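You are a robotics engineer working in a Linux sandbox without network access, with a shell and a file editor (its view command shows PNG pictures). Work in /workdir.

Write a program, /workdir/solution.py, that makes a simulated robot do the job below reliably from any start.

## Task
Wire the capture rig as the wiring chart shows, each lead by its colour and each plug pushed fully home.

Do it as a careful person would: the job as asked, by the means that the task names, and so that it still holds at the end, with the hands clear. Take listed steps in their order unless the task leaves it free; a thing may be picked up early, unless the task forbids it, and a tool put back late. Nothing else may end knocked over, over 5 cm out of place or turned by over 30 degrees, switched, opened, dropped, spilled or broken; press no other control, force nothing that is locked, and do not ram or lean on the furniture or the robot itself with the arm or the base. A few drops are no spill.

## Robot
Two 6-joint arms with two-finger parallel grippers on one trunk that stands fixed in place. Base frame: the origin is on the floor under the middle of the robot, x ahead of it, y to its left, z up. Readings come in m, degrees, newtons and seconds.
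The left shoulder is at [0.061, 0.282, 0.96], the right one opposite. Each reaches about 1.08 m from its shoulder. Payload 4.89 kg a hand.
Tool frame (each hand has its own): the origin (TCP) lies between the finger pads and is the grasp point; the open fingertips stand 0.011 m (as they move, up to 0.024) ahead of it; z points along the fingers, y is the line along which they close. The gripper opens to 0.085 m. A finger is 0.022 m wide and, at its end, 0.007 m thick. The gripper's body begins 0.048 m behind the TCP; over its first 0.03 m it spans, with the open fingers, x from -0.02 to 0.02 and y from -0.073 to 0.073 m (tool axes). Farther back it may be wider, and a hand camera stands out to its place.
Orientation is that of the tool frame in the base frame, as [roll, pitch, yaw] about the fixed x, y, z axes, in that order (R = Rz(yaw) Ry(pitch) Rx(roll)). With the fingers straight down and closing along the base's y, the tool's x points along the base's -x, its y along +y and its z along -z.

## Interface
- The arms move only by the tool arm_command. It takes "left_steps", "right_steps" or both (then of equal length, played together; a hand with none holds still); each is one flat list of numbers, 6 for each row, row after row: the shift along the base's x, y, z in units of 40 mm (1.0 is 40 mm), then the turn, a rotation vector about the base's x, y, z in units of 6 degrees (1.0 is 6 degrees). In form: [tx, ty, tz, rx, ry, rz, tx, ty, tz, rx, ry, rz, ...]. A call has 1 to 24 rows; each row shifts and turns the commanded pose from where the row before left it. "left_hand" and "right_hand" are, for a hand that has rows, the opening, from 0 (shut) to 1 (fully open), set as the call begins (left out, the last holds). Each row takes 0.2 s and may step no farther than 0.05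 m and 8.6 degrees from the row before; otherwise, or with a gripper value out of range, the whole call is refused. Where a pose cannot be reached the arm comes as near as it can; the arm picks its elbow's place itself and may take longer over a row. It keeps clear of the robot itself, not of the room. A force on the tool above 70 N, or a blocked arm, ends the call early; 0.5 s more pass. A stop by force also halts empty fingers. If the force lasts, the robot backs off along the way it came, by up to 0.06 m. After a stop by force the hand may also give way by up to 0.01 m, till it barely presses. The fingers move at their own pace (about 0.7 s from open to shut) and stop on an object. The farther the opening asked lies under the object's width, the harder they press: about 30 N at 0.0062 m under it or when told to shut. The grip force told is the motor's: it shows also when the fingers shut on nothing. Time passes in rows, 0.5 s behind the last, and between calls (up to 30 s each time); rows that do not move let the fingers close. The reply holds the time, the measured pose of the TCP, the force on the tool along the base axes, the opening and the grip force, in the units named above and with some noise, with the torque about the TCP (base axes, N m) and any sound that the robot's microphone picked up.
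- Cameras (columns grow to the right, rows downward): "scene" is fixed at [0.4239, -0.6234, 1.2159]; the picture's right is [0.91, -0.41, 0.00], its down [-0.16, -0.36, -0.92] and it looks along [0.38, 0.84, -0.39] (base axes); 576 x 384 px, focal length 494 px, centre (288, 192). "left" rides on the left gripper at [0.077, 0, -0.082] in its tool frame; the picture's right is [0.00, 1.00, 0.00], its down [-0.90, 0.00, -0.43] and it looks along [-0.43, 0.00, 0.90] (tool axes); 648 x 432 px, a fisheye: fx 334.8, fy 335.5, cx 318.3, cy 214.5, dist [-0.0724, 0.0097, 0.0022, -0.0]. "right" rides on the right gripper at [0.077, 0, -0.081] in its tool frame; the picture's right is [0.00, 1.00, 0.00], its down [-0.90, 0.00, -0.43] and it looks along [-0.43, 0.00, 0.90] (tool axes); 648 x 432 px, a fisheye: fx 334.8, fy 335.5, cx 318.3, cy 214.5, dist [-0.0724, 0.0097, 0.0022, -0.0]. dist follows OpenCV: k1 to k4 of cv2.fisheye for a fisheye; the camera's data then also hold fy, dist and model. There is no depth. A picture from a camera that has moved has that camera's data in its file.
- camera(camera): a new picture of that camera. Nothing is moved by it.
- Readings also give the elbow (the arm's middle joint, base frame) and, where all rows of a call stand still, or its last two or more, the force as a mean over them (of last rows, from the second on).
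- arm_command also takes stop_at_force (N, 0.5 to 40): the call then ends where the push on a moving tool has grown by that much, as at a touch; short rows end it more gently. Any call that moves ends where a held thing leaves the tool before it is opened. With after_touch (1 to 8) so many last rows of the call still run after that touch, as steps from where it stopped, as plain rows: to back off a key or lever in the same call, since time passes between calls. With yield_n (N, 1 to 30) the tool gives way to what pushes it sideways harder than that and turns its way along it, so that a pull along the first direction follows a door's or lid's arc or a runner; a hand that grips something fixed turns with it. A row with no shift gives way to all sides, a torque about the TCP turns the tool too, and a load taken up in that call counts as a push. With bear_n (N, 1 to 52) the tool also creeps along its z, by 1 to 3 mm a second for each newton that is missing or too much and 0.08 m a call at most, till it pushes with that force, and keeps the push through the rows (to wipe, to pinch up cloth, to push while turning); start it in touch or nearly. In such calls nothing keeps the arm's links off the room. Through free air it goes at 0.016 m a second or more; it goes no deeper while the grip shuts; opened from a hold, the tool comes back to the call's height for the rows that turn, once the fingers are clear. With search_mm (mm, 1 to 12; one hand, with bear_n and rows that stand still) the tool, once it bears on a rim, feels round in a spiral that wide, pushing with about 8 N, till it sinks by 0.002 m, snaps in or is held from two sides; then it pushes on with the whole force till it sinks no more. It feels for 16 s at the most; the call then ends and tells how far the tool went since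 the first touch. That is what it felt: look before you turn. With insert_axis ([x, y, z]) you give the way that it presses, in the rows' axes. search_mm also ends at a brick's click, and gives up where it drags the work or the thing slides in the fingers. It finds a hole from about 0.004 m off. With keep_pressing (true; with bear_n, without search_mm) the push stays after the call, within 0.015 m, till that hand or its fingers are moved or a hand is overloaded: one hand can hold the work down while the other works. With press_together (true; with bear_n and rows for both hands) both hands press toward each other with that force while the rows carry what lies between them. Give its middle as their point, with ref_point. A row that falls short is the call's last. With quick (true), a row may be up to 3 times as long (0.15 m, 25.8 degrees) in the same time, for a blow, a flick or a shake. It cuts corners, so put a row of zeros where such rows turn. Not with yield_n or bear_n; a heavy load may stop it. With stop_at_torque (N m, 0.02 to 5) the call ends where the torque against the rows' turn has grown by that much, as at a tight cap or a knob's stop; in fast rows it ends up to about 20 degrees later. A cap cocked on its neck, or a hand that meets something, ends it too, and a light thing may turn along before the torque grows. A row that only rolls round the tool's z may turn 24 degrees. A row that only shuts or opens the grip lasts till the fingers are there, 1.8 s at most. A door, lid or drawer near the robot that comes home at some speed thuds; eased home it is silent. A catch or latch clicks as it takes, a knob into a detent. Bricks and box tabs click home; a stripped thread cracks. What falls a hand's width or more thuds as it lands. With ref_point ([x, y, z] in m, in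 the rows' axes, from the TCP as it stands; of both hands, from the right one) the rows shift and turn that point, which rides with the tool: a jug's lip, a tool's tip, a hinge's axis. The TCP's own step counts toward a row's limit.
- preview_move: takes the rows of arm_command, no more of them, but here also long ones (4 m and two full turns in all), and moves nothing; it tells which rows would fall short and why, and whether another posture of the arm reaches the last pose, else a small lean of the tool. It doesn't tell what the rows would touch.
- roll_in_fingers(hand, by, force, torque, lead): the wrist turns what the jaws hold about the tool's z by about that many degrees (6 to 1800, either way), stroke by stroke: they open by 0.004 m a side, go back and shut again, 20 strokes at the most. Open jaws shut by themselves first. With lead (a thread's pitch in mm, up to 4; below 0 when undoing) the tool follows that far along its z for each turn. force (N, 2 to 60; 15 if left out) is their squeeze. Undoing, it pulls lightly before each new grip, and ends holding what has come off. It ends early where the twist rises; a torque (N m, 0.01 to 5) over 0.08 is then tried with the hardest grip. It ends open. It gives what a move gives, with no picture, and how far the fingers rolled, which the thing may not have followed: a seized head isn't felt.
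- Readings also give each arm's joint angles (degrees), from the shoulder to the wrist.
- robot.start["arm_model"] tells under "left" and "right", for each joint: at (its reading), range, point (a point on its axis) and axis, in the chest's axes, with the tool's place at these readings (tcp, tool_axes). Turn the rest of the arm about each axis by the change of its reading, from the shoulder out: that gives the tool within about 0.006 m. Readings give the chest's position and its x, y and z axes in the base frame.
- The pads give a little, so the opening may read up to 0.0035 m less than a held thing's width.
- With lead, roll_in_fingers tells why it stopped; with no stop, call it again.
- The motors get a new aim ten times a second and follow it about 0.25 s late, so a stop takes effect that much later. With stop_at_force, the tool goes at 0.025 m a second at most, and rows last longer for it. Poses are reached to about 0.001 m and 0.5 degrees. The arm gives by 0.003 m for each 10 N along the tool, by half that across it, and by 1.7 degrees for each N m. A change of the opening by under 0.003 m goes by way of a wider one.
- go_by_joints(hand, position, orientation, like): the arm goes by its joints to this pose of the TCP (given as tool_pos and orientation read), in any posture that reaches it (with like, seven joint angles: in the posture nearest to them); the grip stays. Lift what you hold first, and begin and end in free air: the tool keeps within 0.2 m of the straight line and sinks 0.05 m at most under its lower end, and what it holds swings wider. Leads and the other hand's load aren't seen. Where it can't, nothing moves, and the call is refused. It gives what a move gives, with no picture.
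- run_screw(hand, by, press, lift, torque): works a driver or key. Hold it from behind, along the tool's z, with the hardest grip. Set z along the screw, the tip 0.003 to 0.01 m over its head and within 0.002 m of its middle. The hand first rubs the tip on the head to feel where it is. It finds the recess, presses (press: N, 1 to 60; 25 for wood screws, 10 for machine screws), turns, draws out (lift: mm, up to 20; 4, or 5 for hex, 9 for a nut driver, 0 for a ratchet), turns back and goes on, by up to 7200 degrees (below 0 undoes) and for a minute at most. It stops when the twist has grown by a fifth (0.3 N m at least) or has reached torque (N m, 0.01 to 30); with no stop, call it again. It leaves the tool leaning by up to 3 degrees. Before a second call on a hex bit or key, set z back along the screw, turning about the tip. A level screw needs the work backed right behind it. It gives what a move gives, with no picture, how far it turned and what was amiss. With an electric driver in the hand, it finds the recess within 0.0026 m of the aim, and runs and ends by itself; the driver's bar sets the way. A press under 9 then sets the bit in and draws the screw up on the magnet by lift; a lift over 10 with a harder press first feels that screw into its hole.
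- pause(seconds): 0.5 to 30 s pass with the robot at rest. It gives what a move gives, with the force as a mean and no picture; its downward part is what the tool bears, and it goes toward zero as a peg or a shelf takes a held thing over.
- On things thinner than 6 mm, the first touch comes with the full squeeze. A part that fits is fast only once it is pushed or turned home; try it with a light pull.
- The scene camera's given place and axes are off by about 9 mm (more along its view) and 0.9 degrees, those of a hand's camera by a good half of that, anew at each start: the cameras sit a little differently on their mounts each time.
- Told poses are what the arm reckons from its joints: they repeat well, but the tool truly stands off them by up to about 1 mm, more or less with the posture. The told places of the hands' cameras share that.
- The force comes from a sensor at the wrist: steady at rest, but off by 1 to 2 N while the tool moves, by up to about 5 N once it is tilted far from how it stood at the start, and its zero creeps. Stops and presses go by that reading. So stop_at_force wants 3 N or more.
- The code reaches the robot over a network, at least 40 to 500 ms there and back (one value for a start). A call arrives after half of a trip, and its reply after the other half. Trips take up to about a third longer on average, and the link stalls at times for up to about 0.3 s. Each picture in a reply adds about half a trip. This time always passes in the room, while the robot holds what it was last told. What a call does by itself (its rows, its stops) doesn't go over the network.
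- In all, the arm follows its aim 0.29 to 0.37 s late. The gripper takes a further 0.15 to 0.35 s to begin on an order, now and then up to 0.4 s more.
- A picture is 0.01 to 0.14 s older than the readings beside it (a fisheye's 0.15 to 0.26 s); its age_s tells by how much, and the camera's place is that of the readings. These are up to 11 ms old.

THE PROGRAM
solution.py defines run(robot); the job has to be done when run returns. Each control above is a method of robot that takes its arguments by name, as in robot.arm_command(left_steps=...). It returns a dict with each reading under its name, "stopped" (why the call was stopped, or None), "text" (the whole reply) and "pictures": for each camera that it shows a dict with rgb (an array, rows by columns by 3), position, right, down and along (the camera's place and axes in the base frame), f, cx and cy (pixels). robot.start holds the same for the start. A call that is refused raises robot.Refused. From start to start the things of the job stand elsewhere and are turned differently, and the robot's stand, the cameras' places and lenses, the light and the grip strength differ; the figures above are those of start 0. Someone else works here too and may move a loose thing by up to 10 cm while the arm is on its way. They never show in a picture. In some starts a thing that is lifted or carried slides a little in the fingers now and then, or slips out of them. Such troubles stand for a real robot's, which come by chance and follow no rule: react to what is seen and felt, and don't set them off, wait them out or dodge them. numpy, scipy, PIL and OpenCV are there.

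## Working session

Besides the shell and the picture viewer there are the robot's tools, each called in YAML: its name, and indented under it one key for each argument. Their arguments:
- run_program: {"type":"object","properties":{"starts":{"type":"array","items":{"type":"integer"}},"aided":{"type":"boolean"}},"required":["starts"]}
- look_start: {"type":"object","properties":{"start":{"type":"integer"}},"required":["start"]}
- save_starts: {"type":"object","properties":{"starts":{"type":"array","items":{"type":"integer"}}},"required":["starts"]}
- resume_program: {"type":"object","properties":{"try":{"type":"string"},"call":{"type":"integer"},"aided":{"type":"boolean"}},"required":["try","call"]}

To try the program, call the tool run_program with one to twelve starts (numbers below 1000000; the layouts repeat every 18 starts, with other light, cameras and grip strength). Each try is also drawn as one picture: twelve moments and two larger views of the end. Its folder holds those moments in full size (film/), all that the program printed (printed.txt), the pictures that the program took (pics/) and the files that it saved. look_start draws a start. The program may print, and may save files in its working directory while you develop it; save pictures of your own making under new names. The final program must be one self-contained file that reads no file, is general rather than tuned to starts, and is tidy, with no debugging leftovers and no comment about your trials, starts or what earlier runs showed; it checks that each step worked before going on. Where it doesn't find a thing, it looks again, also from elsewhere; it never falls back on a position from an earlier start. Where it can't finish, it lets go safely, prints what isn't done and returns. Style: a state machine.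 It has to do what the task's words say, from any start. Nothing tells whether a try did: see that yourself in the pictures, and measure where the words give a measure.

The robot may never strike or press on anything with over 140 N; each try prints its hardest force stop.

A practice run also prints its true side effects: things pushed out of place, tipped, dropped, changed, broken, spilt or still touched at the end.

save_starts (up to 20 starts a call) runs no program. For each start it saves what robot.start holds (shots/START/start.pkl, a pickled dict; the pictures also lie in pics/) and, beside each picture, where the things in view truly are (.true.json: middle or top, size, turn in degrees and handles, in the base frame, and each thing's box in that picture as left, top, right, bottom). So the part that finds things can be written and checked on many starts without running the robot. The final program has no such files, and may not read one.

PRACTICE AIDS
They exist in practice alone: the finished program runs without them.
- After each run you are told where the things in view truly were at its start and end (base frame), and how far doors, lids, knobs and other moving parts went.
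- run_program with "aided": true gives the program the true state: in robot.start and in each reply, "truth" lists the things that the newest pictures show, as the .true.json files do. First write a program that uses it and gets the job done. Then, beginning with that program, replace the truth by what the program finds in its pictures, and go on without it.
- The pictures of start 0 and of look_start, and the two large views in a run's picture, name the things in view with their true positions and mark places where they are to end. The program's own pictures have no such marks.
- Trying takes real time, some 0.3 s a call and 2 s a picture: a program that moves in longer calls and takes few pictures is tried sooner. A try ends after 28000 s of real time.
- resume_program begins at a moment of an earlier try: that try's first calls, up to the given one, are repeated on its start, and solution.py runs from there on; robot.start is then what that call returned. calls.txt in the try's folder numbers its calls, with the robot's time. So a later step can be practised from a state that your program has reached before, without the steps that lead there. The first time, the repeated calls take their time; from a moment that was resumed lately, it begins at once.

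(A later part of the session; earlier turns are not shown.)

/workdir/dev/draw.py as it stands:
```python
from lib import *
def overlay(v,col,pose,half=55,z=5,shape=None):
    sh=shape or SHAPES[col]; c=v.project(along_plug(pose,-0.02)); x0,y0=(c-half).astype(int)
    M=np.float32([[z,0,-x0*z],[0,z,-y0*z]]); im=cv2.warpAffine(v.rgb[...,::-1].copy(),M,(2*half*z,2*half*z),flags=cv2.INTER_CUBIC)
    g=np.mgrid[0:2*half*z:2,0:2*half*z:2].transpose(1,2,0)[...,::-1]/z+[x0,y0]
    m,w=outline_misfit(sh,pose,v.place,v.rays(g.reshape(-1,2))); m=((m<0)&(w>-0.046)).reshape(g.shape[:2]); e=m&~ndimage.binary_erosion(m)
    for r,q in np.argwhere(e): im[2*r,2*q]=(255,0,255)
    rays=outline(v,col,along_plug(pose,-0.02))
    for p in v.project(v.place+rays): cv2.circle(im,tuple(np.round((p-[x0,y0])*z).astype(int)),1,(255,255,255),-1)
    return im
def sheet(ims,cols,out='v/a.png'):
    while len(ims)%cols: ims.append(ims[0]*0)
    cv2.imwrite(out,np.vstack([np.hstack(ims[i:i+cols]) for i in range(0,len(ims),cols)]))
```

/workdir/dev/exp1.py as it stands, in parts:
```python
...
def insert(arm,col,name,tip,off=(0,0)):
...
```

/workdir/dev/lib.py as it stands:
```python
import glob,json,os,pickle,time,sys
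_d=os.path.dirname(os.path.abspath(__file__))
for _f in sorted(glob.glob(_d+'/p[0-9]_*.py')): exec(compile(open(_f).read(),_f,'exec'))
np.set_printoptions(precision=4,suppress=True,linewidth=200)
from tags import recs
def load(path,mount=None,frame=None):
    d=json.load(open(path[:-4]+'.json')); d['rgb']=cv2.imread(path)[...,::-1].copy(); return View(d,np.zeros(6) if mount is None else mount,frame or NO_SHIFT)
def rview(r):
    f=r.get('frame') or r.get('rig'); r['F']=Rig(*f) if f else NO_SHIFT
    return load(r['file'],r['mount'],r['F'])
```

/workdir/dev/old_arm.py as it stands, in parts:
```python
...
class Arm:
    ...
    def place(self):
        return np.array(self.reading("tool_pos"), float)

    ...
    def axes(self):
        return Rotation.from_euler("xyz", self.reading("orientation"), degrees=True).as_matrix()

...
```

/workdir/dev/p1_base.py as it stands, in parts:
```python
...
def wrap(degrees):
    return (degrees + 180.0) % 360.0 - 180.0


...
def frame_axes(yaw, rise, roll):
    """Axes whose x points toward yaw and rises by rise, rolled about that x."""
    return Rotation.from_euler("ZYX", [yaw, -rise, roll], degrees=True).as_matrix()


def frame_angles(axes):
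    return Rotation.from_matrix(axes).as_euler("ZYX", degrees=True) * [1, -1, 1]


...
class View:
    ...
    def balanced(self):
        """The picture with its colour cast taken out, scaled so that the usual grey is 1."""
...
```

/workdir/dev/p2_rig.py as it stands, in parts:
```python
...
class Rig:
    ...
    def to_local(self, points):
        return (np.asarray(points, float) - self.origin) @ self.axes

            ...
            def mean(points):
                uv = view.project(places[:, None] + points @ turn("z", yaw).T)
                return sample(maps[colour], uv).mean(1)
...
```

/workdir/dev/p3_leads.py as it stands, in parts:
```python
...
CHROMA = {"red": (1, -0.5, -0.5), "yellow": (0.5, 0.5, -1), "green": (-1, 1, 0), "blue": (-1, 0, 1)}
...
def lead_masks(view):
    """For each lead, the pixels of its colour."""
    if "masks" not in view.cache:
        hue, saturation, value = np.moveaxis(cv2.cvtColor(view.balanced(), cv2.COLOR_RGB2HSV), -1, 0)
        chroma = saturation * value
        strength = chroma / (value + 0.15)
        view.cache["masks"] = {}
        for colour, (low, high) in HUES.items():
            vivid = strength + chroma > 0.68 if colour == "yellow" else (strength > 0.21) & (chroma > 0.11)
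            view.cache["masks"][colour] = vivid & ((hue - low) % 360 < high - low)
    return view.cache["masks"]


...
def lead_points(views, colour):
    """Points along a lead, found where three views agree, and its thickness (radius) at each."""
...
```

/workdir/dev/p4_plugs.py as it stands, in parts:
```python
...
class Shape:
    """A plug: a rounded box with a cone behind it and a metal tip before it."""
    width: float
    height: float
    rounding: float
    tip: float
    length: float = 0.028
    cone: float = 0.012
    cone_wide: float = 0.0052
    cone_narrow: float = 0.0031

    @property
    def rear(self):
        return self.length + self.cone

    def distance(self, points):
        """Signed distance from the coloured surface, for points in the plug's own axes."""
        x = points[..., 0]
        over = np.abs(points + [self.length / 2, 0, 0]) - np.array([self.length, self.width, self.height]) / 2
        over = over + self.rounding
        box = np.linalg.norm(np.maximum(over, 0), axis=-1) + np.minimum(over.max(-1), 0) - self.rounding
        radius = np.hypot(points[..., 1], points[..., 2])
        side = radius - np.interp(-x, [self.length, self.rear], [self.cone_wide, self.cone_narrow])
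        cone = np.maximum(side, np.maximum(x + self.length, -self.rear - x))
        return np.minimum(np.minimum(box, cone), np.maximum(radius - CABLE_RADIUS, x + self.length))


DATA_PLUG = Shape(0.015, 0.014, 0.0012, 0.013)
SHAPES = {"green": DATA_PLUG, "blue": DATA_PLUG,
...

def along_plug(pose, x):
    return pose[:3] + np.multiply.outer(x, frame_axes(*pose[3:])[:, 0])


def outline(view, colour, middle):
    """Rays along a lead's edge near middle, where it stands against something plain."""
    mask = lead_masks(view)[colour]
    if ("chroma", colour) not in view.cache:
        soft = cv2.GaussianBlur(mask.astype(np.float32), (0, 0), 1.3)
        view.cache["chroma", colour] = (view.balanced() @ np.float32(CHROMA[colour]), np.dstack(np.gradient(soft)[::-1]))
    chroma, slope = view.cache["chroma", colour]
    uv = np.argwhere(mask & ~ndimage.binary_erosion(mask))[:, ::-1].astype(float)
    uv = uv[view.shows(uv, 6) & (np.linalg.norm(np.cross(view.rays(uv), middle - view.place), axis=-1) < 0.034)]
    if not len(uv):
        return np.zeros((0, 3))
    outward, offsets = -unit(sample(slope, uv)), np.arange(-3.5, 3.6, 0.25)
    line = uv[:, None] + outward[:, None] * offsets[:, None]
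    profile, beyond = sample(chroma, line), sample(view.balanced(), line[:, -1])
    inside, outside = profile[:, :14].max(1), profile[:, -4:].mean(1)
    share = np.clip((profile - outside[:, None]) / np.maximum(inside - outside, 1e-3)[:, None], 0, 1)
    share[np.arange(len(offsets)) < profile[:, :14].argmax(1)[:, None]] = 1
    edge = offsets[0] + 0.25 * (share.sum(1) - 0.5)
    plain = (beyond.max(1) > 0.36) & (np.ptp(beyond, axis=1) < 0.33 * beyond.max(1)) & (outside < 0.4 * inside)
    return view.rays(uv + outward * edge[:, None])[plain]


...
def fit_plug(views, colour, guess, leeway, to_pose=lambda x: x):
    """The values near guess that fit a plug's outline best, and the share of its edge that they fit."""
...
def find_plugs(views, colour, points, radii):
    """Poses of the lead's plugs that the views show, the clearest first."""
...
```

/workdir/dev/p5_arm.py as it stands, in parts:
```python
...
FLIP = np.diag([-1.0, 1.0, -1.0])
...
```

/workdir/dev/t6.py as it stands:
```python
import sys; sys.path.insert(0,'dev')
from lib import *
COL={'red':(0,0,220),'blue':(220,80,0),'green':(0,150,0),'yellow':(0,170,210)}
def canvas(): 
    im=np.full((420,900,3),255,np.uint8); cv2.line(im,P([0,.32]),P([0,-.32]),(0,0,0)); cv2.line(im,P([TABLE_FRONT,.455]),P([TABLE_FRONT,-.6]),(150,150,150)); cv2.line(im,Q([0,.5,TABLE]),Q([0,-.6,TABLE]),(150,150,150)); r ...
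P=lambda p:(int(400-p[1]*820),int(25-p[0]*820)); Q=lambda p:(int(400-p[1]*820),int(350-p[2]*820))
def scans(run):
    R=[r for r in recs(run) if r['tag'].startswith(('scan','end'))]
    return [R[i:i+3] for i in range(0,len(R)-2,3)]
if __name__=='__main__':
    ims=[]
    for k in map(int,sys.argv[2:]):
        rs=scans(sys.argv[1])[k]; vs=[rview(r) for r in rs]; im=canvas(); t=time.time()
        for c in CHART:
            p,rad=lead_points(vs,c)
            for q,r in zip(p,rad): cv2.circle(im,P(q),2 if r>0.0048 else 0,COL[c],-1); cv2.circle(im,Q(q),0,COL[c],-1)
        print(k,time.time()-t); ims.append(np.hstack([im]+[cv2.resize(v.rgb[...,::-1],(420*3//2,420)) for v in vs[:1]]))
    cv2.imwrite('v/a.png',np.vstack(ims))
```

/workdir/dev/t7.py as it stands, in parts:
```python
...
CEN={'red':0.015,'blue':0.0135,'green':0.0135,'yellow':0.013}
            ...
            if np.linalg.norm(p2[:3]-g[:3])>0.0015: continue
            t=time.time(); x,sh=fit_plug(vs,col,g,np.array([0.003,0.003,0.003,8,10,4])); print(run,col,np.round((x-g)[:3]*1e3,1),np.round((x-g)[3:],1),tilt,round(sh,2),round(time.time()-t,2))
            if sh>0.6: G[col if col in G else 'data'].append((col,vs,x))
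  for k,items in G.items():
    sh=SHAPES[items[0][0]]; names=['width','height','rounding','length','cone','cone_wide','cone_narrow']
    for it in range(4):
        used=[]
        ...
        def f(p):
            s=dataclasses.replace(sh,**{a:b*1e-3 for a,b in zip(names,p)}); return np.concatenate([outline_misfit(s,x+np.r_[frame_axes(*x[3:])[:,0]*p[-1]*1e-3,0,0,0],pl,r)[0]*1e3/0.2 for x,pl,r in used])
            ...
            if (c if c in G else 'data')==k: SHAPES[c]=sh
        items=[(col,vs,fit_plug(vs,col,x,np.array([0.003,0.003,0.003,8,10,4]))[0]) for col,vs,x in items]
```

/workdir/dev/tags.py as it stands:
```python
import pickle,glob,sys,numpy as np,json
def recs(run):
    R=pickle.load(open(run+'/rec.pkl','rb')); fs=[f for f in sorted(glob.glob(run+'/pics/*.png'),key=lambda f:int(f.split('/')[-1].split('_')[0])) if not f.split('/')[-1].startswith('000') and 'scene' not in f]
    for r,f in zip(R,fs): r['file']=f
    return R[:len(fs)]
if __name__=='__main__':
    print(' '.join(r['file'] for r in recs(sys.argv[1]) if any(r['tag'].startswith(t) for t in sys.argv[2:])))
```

View /workdir/v/a.png

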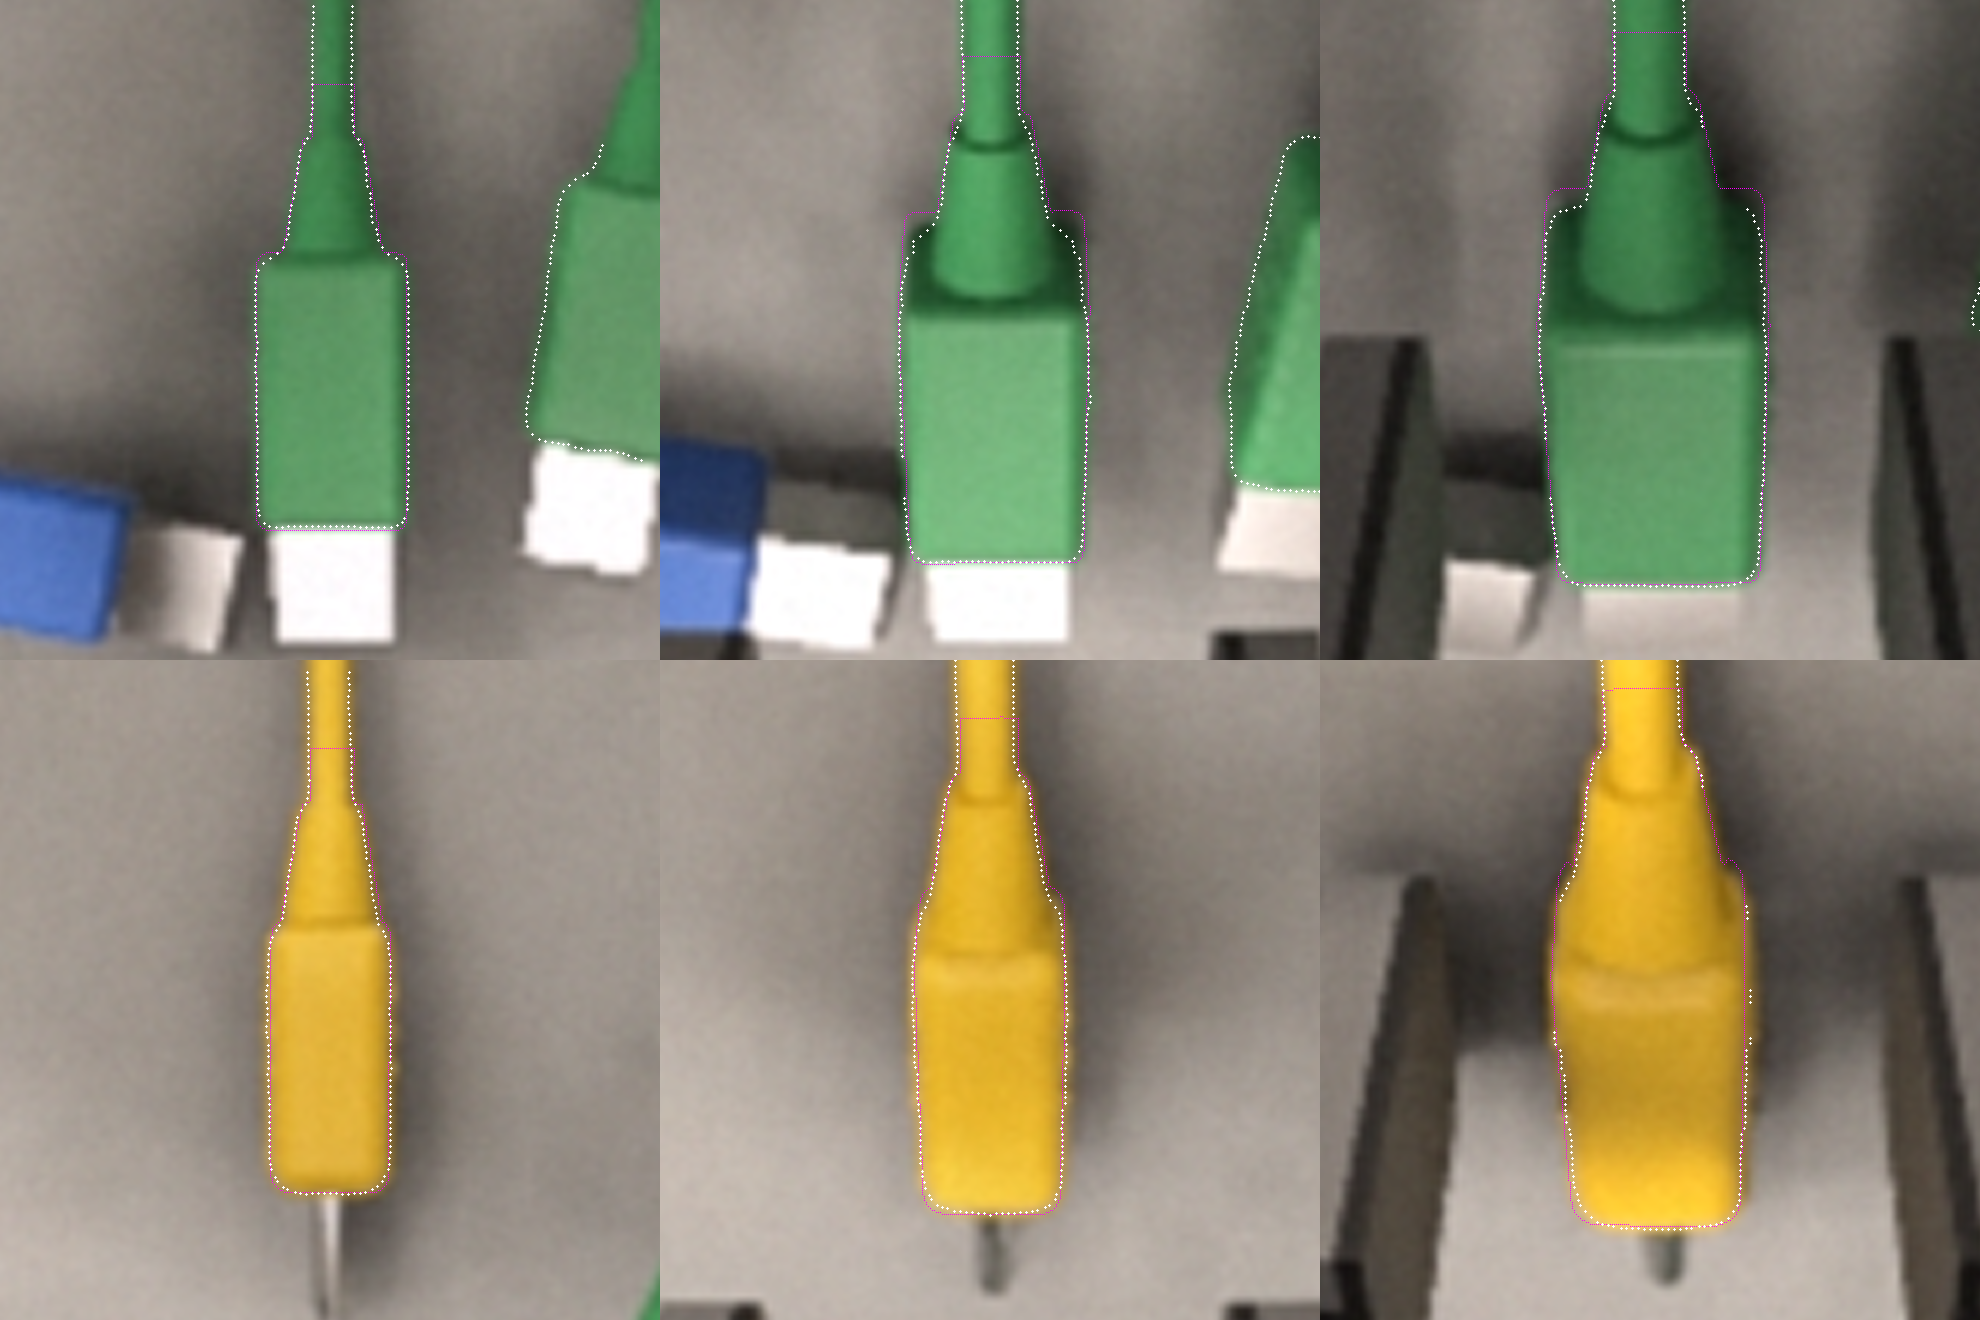

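```bash
cd /workdir; python3 - <<'E'
s=open('dev/p4_plugs.py').read()
s=s.replace('''        view.cache["chroma", colour] = (view.balanced() @ np.float32(CHROMA[colour]), np.dstack(np.gradient(soft)[::-1]))
''','''        chroma = view.balanced() @ np.float32(CHROMA[colour]) / (view.balanced().max(2) + 0.1)
        view.cache["chroma", colour] = (chroma, np.dstack(np.gradient(soft)[::-1]))
''')
s=s.replace("plain = (beyond.max(1) > 0.36) & (np.ptp(beyond, axis=1) < 0.33 * beyond.max(1)) & (outside < 0.4 * inside)","plain = (beyond.max(1) > 0.33) & (np.ptp(beyond, axis=1) < 0.4 * beyond.max(1)) & (outside < 0.4 * inside)")
open('dev/p4_plugs.py','w').write(s)
s=open('dev/p3_leads.py').read()
s=s.replace("(strength > 0.21) & (chroma > 0.11)","(strength > 0.21) & (chroma > 0.08)")
open('dev/p3_leads.py','w').write(s)
s=open('dev/t7.py').read()
s=s.replace("if sh>0.6: G","if sh>0.8 and tilt==90 and abs(x[5])<10 and abs(x[3]-g[3])<3: x[4:]=0; G").replace("fit_plug(vs,col,x,np.array([0.003,0.003,0.003,8,10,4]))[0]) for","fit_plug(vs,col,x,np.array([0.003,0.003,0.003,8,.01,.01]))[0]) for")
s=s.replace("    for it in range(4):","    items=[(col,vs,fit_plug(vs,col,x,np.array([0.003,0.003,0.003,8,.01,.01]))[0]) for col,vs,x in items]\n    for it in range(3):")
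s=s.replace("; print(run,col,","; 0 and print(run,col,")
s+='''    X=np.array([fit_plug(vs,col,x,np.array([0.003,0.003,0.003,8,10,4]))[0] for col,vs,x in items]); print('z',(X[:,2]*1e3+50).round(1),'\\nrise',X[:,4].round(1),'\\nroll',X[:,5].round(1))
'''
open('dev/t7.py','w').write(s)
E
python3 dev/t7.py
```

```text
red 8 [12.55 13.33  3.81 28.18 12.36  5.2   3.14  0.41] 0.13404634439916813
red 8 [12.7  12.91  3.77 28.29 12.34  5.25  3.12  0.12] 0.12619868189645173
red 8 [12.67 12.74  3.68 28.32 12.34  5.23  3.13  0.03] 0.12492290355372943
z [5.5 7.7 5.8 6.4 6.1 6.3 6.3 6.7] 
rise [-1.8 -0.4  0.   0.8  0.8  0.6 -0.1  0.3] 
roll [ 2.9  2.3 -0.   8.2  0.   0.9  1.8  2.2]
yellow 8 [12.47 13.42  3.74 28.3  11.91  5.1   3.26  0.33] 0.1356652249136568
yellow 8 [12.7  13.23  3.81 28.27 12.15  5.2   3.23  0.07] 0.1364150363036068
yellow 8 [12.73 13.11  3.86 28.38 12.1   5.23  3.25  0.05] 0.13058634397512617
z [6.5 6.4 6.5 6.3 6.3 6.3 6.3 6.7] 
rise [-1.3 -4.2 -1.   1.2 -1.5 -0.1  2.4 -3.9] 
roll [ 0.7  2.9  0.7  2.2  1.   1.5 -0.9  0.8]
data 17 [15.19 15.13  2.28 27.21 12.57  5.4   3.13  0.02] 0.12033839245563938
data 17 [15.23 15.06  2.42 27.34 12.49  5.38  3.14  0.07] 0.1118521645340671
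data 17 [15.27 15.11  2.58 27.5  12.38  5.32  3.13  0.05] 0.11447698620453955
z [7.4 7.4 6.7 7.2 7.6 7.1 7.  6.9 7.  6.8 6.8 7.  7.  6.3 6.3 7.2 7.2] 
rise [ 3.4 -0.5  0.1 -1.6 -0.2  1.7 -0.5 -1.7 -0.4  0.4 -3.  -2.  -0.2 -0.4 -1.5  0.6 -0.5] 
roll [ 0.2  1.  -0.1  0.4 -2.   0.7  0.8  1.9  0.9 -0.1 -2.5 -2.7 -1.4 -2.1 -0.3  0.9  0. ]
```

```bash
cd /workdir; python3 - <<'E'
s=open('dev/p4_plugs.py').read()
a=s.index('    width: float'); b=s.index('    @property')
s=s[:a]+'''    width: float
    height: float
    length: float
    rounding: float
    tip: float
    cone: float = 0.0123
    cone_wide: float = 0.00525
    cone_narrow: float = 0.00315

'''+s[b:]
a=s.index('DATA_PLUG ='); b=s.index('def along_plug')
s=s[:a]+'''DATA_PLUG = Shape(0.0152, 0.0150, 0.0275, 0.0025, 0.013)
SHAPES = {"green": DATA_PLUG, "blue": DATA_PLUG, "yellow": Shape(0.0127, 0.0129, 0.0283, 0.0037, 0.014),
          "red": Shape(0.0127, 0.0129, 0.0283, 0.0037, 0.010)}


'''+s[b:]
open('dev/p4_plugs.py','w').write(s)
E
cat > dev/t9.py <<'E'
import sys; sys.path.insert(0,'dev')
from lib import *
from t6 import scans
from t7 import CEN
for run in sys.argv[1:]:
  for k,rs in enumerate(scans(run)):
    vs=[rview(r) for r in rs]; yc=np.mean([v.place[1] for v in vs]); out=[]; t=time.time()
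    for c in CHART:
        p,rad=lead_points(vs,c); ps=find_plugs(vs,c,p,rad)
        T={tuple(t['centre']):t for r in rs for t in r['truth'] if t['name']==c+' plug'}
        T=[t for t in rs[2]['truth'] if t['name']==c+' plug']; used=set()
        for tt in T:
            cen=rs[0]['F'].to_local(tt['centre']); d=[np.linalg.norm(along_plug(x,-CEN[c])-cen) for x in ps]
            if d and min(d)<0.008:
                j=int(np.argmin(d)); used.add(j); x=ps[j]; out.append(f"{c[0]}:{min(d)*1e3:.1f}/{wrap(2*(x[3]-tt['yaw']-90))/2:.0f}/{abs(x[4])-abs(tt['tilt']-90):.0f}")
            elif abs(cen[1]-yc)<0.25: out.append(f"{c[0]}:MISS{cen[0]:.2f},{cen[1]-yc:.2f}")
        out+=[f'{c[0]}:EXTRA{x.round(3)}' for j,x in enumerate(ps) if j not in used]
    print(k,f'{time.time()-t:.1f}s',' '.join(out))
E
python3 dev/t9.py runs/007_start2 runs/008_start3
```

```text
0 1.7s g:5.0/-2/11 b:0.3/0/1 b:0.6/-1/-1 y:1.3/-0/1 y:MISS-0.07,0.09 r:1.7/0/2 r:1.9/-0/2
1 1.3s b:2.0/0/2 b:1.6/1/3 y:1.1/-0/1 y:MISS-0.07,0.09 r:1.1/-0/2 r:1.4/-0/2
2 1.4s g:2.5/-0/3 g:2.3/1/0 y:2.2/-1/1 y:3.1/-3/0 r:2.5/0/2 r:2.4/0/1
3 1.1s g:3.2/0/3 g:MISS-0.04,-0.07 y:2.2/-1/1 r:2.6/0/1 r:2.4/0/1
4 1.2s b:2.0/1/0 b:1.6/-0/1 y:1.7/-0/4 y:1.1/-0/1
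5 1.7s g:MISS-0.09,0.23 g:3.0/-3/9 b:1.2/-2/3 b:1.2/-0/1 y:1.3/-0/2 y:1.5/-1/3 r:1.5/0/0 r:2.4/-2/2
6 1.7s g:MISS-0.09,0.23 g:2.6/-3/9 b:2.1/-1/2 b:1.5/-0/2 y:1.1/0/2 y:1.5/-1/2 r:2.0/0/1 r:EXTRA[  -0.28     0.241   -0.051 -180.251   -5.26     0.513]
7 1.4s g:2.7/-2/10 b:1.7/-1/2 b:EXTRA[ -0.304   0.057  -0.053 169.911  -6.177   1.015] y:1.2/-0/2 y:1.5/-0/3 r:2.5/2/-1
8 1.1s b:1.2/-3/3 b:EXTRA[ -0.304   0.059  -0.051 169.754  -0.237   0.073] y:MISS-0.01,0.17 y:0.4/-1/2 r:2.5/3/-2
9 1.6s g:MISS-0.09,0.03 g:1.8/3/8 b:MISS-0.11,0.05 b:2.4/0/4 b:EXTRA[ -0.141   0.162  -0.04  148.08   -3.046  -0.191] y:2.7/0/2 y:5.0/4/7 r:1.6/-1/2 r:1.9/-1/2
10 1.2s g:MISS-0.09,0.03 g:MISS-0.04,0.03 b:MISS-0.02,0.07 b:2.5/-0/2 y:2.4/1/3 y:4.6/4/6 r:1.9/-0/1 r:2.3/-1/2
11 1.4s g:2.3/2/2 g:2.2/2/1 b:MISS-0.02,-0.08 b:2.3/2/0 y:3.2/0/2 r:1.8/-0/2 r:2.3/-0/2
12 1.4s g:2.4/2/4 g:2.7/2/2 b:MISS-0.02,-0.08 b:3.1/-0/0 y:2.6/-1/1 y:EXTRA[  -0.218   -0.132   -0.033 -167.46     4.862   -0.764] r:3.0/2/2 r:2.5/-0/1
13 1.2s g:2.8/-0/3 g:3.0/-1/4 b:MISS-0.02,0.04 b:3.0/0/-0 y:MISS-0.01,-0.21 y:4.9/6/7 r:MISS-0.01,-0.05 r:4.2/-1/1
0 1.9s g:1.5/-1/5 g:1.4/-0/4 b:1.1/-0/2 b:1.5/0/2 y:1.2/-0/2 y:1.8/0/3 r:0.8/0/2 r:0.6/0/2
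1 1.8s g:1.6/-2/5 g:1.3/-1/3 b:2.2/-0/3 b:2.7/0/3 y:1.1/-0/1 y:1.8/0/2 r:0.8/1/1 r:0.6/0/2
2 1.2s g:1.2/-0/2 g:MISS-0.03,-0.11 y:2.6/-5/3 r:1.9/0/1 r:2.0/1/1
3 1.4s g:1.6/1/0 g:1.3/-3/7 y:3.3/-3/2 y:3.6/-5/4 r:1.8/0/1 r:1.9/1/1
4 1.2s b:1.9/-1/3 b:1.9/-1/2 y:0.3/-0/4 y:0.9/-0/3
5 1.5s g:MISS-0.06,0.15 g:MISS-0.03,0.17 b:0.9/0/2 b:1.1/-0/1 y:1.2/0/4 y:1.1/-2/1 r:1.8/-4/7 r:EXTRA[  -0.277    0.213   -0.054 -171.415   -5.782    0.499]
6 1.7s g:MISS-0.01,-0.07 g:0.9/0/-1 b:5.3/48/0 b:MISS-0.12,0.09 b:EXTRA[ -0.148   0.015  -0.044 144.731   4.56   -3.291] y:1.8/-0/2 y:1.0/-2/1 r:1.8/-3/5 r:EXTRA[  -0.277    0.209   -0.05  -166.499   -1.094    0.18 ]
7 1.5s g:MISS-0.01,0.08 g:0.7/-0/-1 b:MISS-0.12,0.24 b:EXTRA[ -0.315   0.046  -0.057 167.518  -5.328  -0.551] b:EXTRA[ -0.286   0.123  -0.047 158.391   5.93    1.059] y:1.9/-1/3 y:1.9/1/4 r:4.7/-6/7 r:EXTRA[  -0.276    0.214   -0.052 -168.07    -1.      -1.263]
8 1.4s g:MISS-0.01,0.08 g:0.2/-0/-1 b:MISS-0.12,0.24 b:EXTRA[ -0.289   0.123  -0.048 160.463   4.213   0.253] b:EXTRA[ -0.314   0.045  -0.054 169.578   1.424  -1.982] y:2.2/-3/5 y:0.8/-1/1 r:5.8/-15/15 r:EXTRA[  -0.28     0.216   -0.053 -169.729   -0.565   -0.626]
9 1.5s g:3.4/0/-1 b:2.1/-0/1 b:2.4/0/0 y:MISS-0.01,-0.18 y:3.9/1/3 r:2.3/1/1 r:2.5/-0/1
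10 1.6s g:2.8/0/-1 b:2.4/-0/1 b:2.0/-1/1 y:MISS-0.01,-0.18 y:3.8/2/4 r:1.7/1/1 r:2.5/-0/1
11 1.4s g:2.7/-3/2 b:MISS-0.11,-0.24 b:EXTRA[ -0.145   0.013  -0.048 143.771 -11.358  12.283] y:1.8/-1/0 r:1.7/0/1 r:2.2/-0/1
12 1.5s g:2.7/-3/1 b:MISS-0.11,-0.24 b:3.3/-45/11 y:1.8/-0/1 r:1.8/-2/0 r:1.4/-0/2
13 1.4s g:2.5/-1/-1 b:MISS-0.11,-0.12 b:1.8/0/1 y:3.7/0/2 y:4.7/1/3 r:3.1/-1/-1 r:2.7/-0/0
```

```bash
cd /workdir; cat > dev/t10.py <<'E'
import sys; sys.path.insert(0,'dev')
from lib import *
from t7 import CEN
from draw import *
ims=[]
for run in ('007_start2','008_start3','005_start0','005_start3','005_start9'):
    R=recs('runs/'+run)
    for i,r in enumerate(R):
        if r['tag'].startswith('held') and 0.011<r['gap']<0.016:
            col=r['tag'].split()[1]; v=rview(r)
            pose=r['pose'] if 'pose' in r else np.r_[r['F'].to_local(r['tool'][0]),frame_angles(r['F'].axes.T@r['tool'][1]@FLIP)]
            A=frame_axes(*pose[3:])
            def to_pose(x): return np.r_[pose[:3]+A@[x[0],x[3],-x[1]],frame_angles(A@frame_axes(x[4],x[2],0))]
            t=min([t for t in r['truth'] if t['name']==col+' plug'],key=lambda t:np.linalg.norm(r['F'].to_local(t['centre'])-pose[:3]))
            cen=r['F'].to_local(t['centre']); f=(cen+[CEN[col],0,0]-pose[:3])@A; tr=np.array([f[0],-f[2],-10,0,0]); o=[]
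            for d in ([0,0,0,0,0],[0.003,0,0,0,0],[0,0.003,0,0,0],[0,0,8,0,0]):
                x,sh=fit_plug([v],col,tr+d,np.array([0.002,0.002,5,0.0005,1]),to_pose); P=to_pose(x); e=(along_plug(P,SHAPES[col].tip)-cen-[CEN[col]+SHAPES[col].tip,0,0])*1e3
                o.append(f'{e.round(1)} {P[4]:.0f} {sh:.2f}')
                if not np.any(d) and len(ims)<18: ims.append(overlay(v,col,P,75,2))
            print(run[-6:],col[0],r['tag'].split()[2],t['tilt'],' | '.join(o))
sheet(ims,6)
E
python3 dev/t10.py
```

```text
start2 y hub 90 [ 0.2  1.4 -0.7] -0 0.97 | [-0.2  1.2 -0.4] -1 0.98 | [-0.1  1.2 -0.5] -1 0.98 | [-0.1  1.3 -0.8] -1 0.99
start2 y STROBE 90 [ 3.5 -0.6 -2.2] 2 0.96 | [ 3.7 -0.5 -2.3] 3 0.96 | [ 3.9 -0.5 -2.3] 3 0.96 | [ 3.5 -0.6 -2.2] 2 0.96
start2 b CAM 101 [-0.5 -1.3  6.5] 9 0.94 | [-0.4 -1.2  6.4] 9 0.94 | [-0.2 -1.1  6.4] 9 0.95 | [-0.3 -1.1  6.4] 9 0.95
start2 b hub 90 [ 0.3 -1.   1.2] -1 0.97 | [ 0.7 -1.   1.1] -1 0.97 | [ 0.5 -1.1  1.1] -1 0.97 | [ 0.4 -1.   1.2] -1 0.97
start2 r hub 92 [ 0.6 -1.   2.5] 1 0.98 | [ 1.5 -1.1  2.1] 2 0.98 | [ 2.9 -0.9  1.6] 3 0.96 | [ 3.1 -0.9  1.5] 4 0.97
start2 r BATTERY 90 [ 3.6 -0.  -1.1] -1 1.00 | [ 4.  -0.1 -1. ] -0 1.00 | [ 4.1 -0.1 -1.5] -1 1.00 | [ 4.  -0.  -0.9] -0 1.00
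start3 g CAM 90 [ 0.8  0.3 -0. ] 1 0.89 | [-4.3  1.1 12.6] 11 0.77 | [ 1.7  0.  -0.7] 1 0.93 | [ 1.4  0.2 -0.3] 2 0.91
start3 g hub 87 [ 1.4 -0.3 -1.5] -4 1.00 | [ 2.2 -0.4 -1.8] -3 1.00 | [ 1.8 -0.3 -1.7] -3 1.00 | [ 1.4 -0.3 -1.6] -4 1.00
start3 y hub 90 [ 1.   0.4 -0.1] 0 1.00 | [ 1.5  0.1 -0.3] 1 1.00 | [ 1.7  0.1 -0.4] 1 1.00 | [ 1.3  0.4 -0.1] 1 1.00
start3 y STROBE 89 [ 2.5 -0.1 -0.3] 0 1.00 | [ 3.1 -0.1 -0.4] 1 0.98 | [ 3.6 -0.1 -0.5] 1 0.98 | [ 2.  -0.  -0.2] -1 0.98
start3 r hub 90 [ 1.5 -0.9  0.2] -0 0.99 | [ 3.3 -1.2 -0.7] 1 0.97 | [ 2.2 -1.  -0.1] 0 0.99 | [ 3.2 -1.2 -0.5] 1 0.99
start3 r BATTERY 90 [ 3.5 -0.7 -1.4] 1 0.97 | [ 4.3 -0.5 -2.4] 1 0.98 | [ 4.3 -0.6 -2.7] 0 0.98 | [ 4.6 -0.5 -2.2] 2 0.98
start0 y STROBE 90 [0.5 1.3 0.8] 2 1.00 | [ 3.   1.4 -0.2] 4 0.98 | [ 3.1  1.4 -0.3] 4 0.98 | [ 2.9  1.4 -0.1] 4 0.98
start0 y hub 88 [ 4.2  1.6 -3. ] 1 0.98 | [ 5.3  1.6 -3.2] 3 0.98 | [ 4.5  1.6 -3.1] 2 0.98 | [ 4.5  1.7 -3.5] 1 1.00
start0 g hub 90 [ 1.8  1.7 -1.2] 2 1.00 | [ 2.2  1.6 -1.3] 2 1.00 | [ 2.   1.7 -1.3] 2 1.00 | [ 2.   1.7 -1.2] 2 1.00
start0 b hub 89 [-0.2  0.7  0.7] -1 0.99 | [-0.   0.7  0.7] -0 0.99 | [0.5 0.7 0.7] 1 0.97 | [-0.1  0.7  0.7] -0 0.99
start0 b CAM 90 [-1.1  0.6  1.5] -0 0.80 | [-2.1  0.6 11.1] 11 0.76 | [-1.   0.8  1. ] -1 0.89 | [-1.   0.7  1.1] -1 0.89
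start0 r hub 90 [-0.5  0.1  1.1] -1 0.96 | [-0.1  0.1  0.9] -0 0.96 | [-0.3  0.1  1. ] -0 0.96 | [-0.3  0.1  1. ] -0 0.96
start3 y STROBE 91 [3.2 0.6 0.6] 5 1.00 | [0.5 0.3 1.2] 2 0.98 | [0.1 0.2 1.1] 1 0.98 | [3.  0.5 0.9] 5 1.00
start3 y hub 91 [0.7 0.5 0.9] 2 0.92 | [0.7 0.5 0.8] 2 0.93 | [ 2.9  0.4 -3. ] -5 0.88 | [ 1.1  0.1 -0.2] -0 1.00
start3 b hub 90 [ 2.1 -0.7 -1. ] 1 1.00 | [ 2.1 -0.7 -1. ] 1 1.00 | [ 2.2 -0.7 -1. ] 1 1.00 | [ 2.2 -0.7 -0.9] 1 1.00
start3 r BATTERY 91 [ 3.5 -2.4 -1.3] 2 1.00 | [ 3.7 -2.4 -1.1] 2 1.00 | [ 4.  -2.4 -1.8] 2 1.00 | [ 3.4 -2.5 -0.6] 3 1.00
start3 r hub 89 [ 3.7 -2.1 -2.2] -0 0.98 | [ 4.  -2.1 -2.3] 0 0.98 | [ 3.9 -2.2 -2.3] 0 0.98 | [ 4.  -2.1 -2.2] 0 0.98
start9 r BATTERY 90 [ 2.8 -0.2 -3.5] -1 1.00 | [ 3.  -0.2 -3.7] -1 1.00 | [ 3.  -0.2 -3.7] -1 1.00 | [ 2.9 -0.2 -3.4] -1 1.00
start9 r hub 90 [ 2.5  0.1 -0.8] 1 0.98 | [ 2.3  0.3 -0.3] 3 1.00 | [ 2.1  0.3 -0.3] 2 1.00 | [ 1.8  0.3 -0.1] 2 1.00
```

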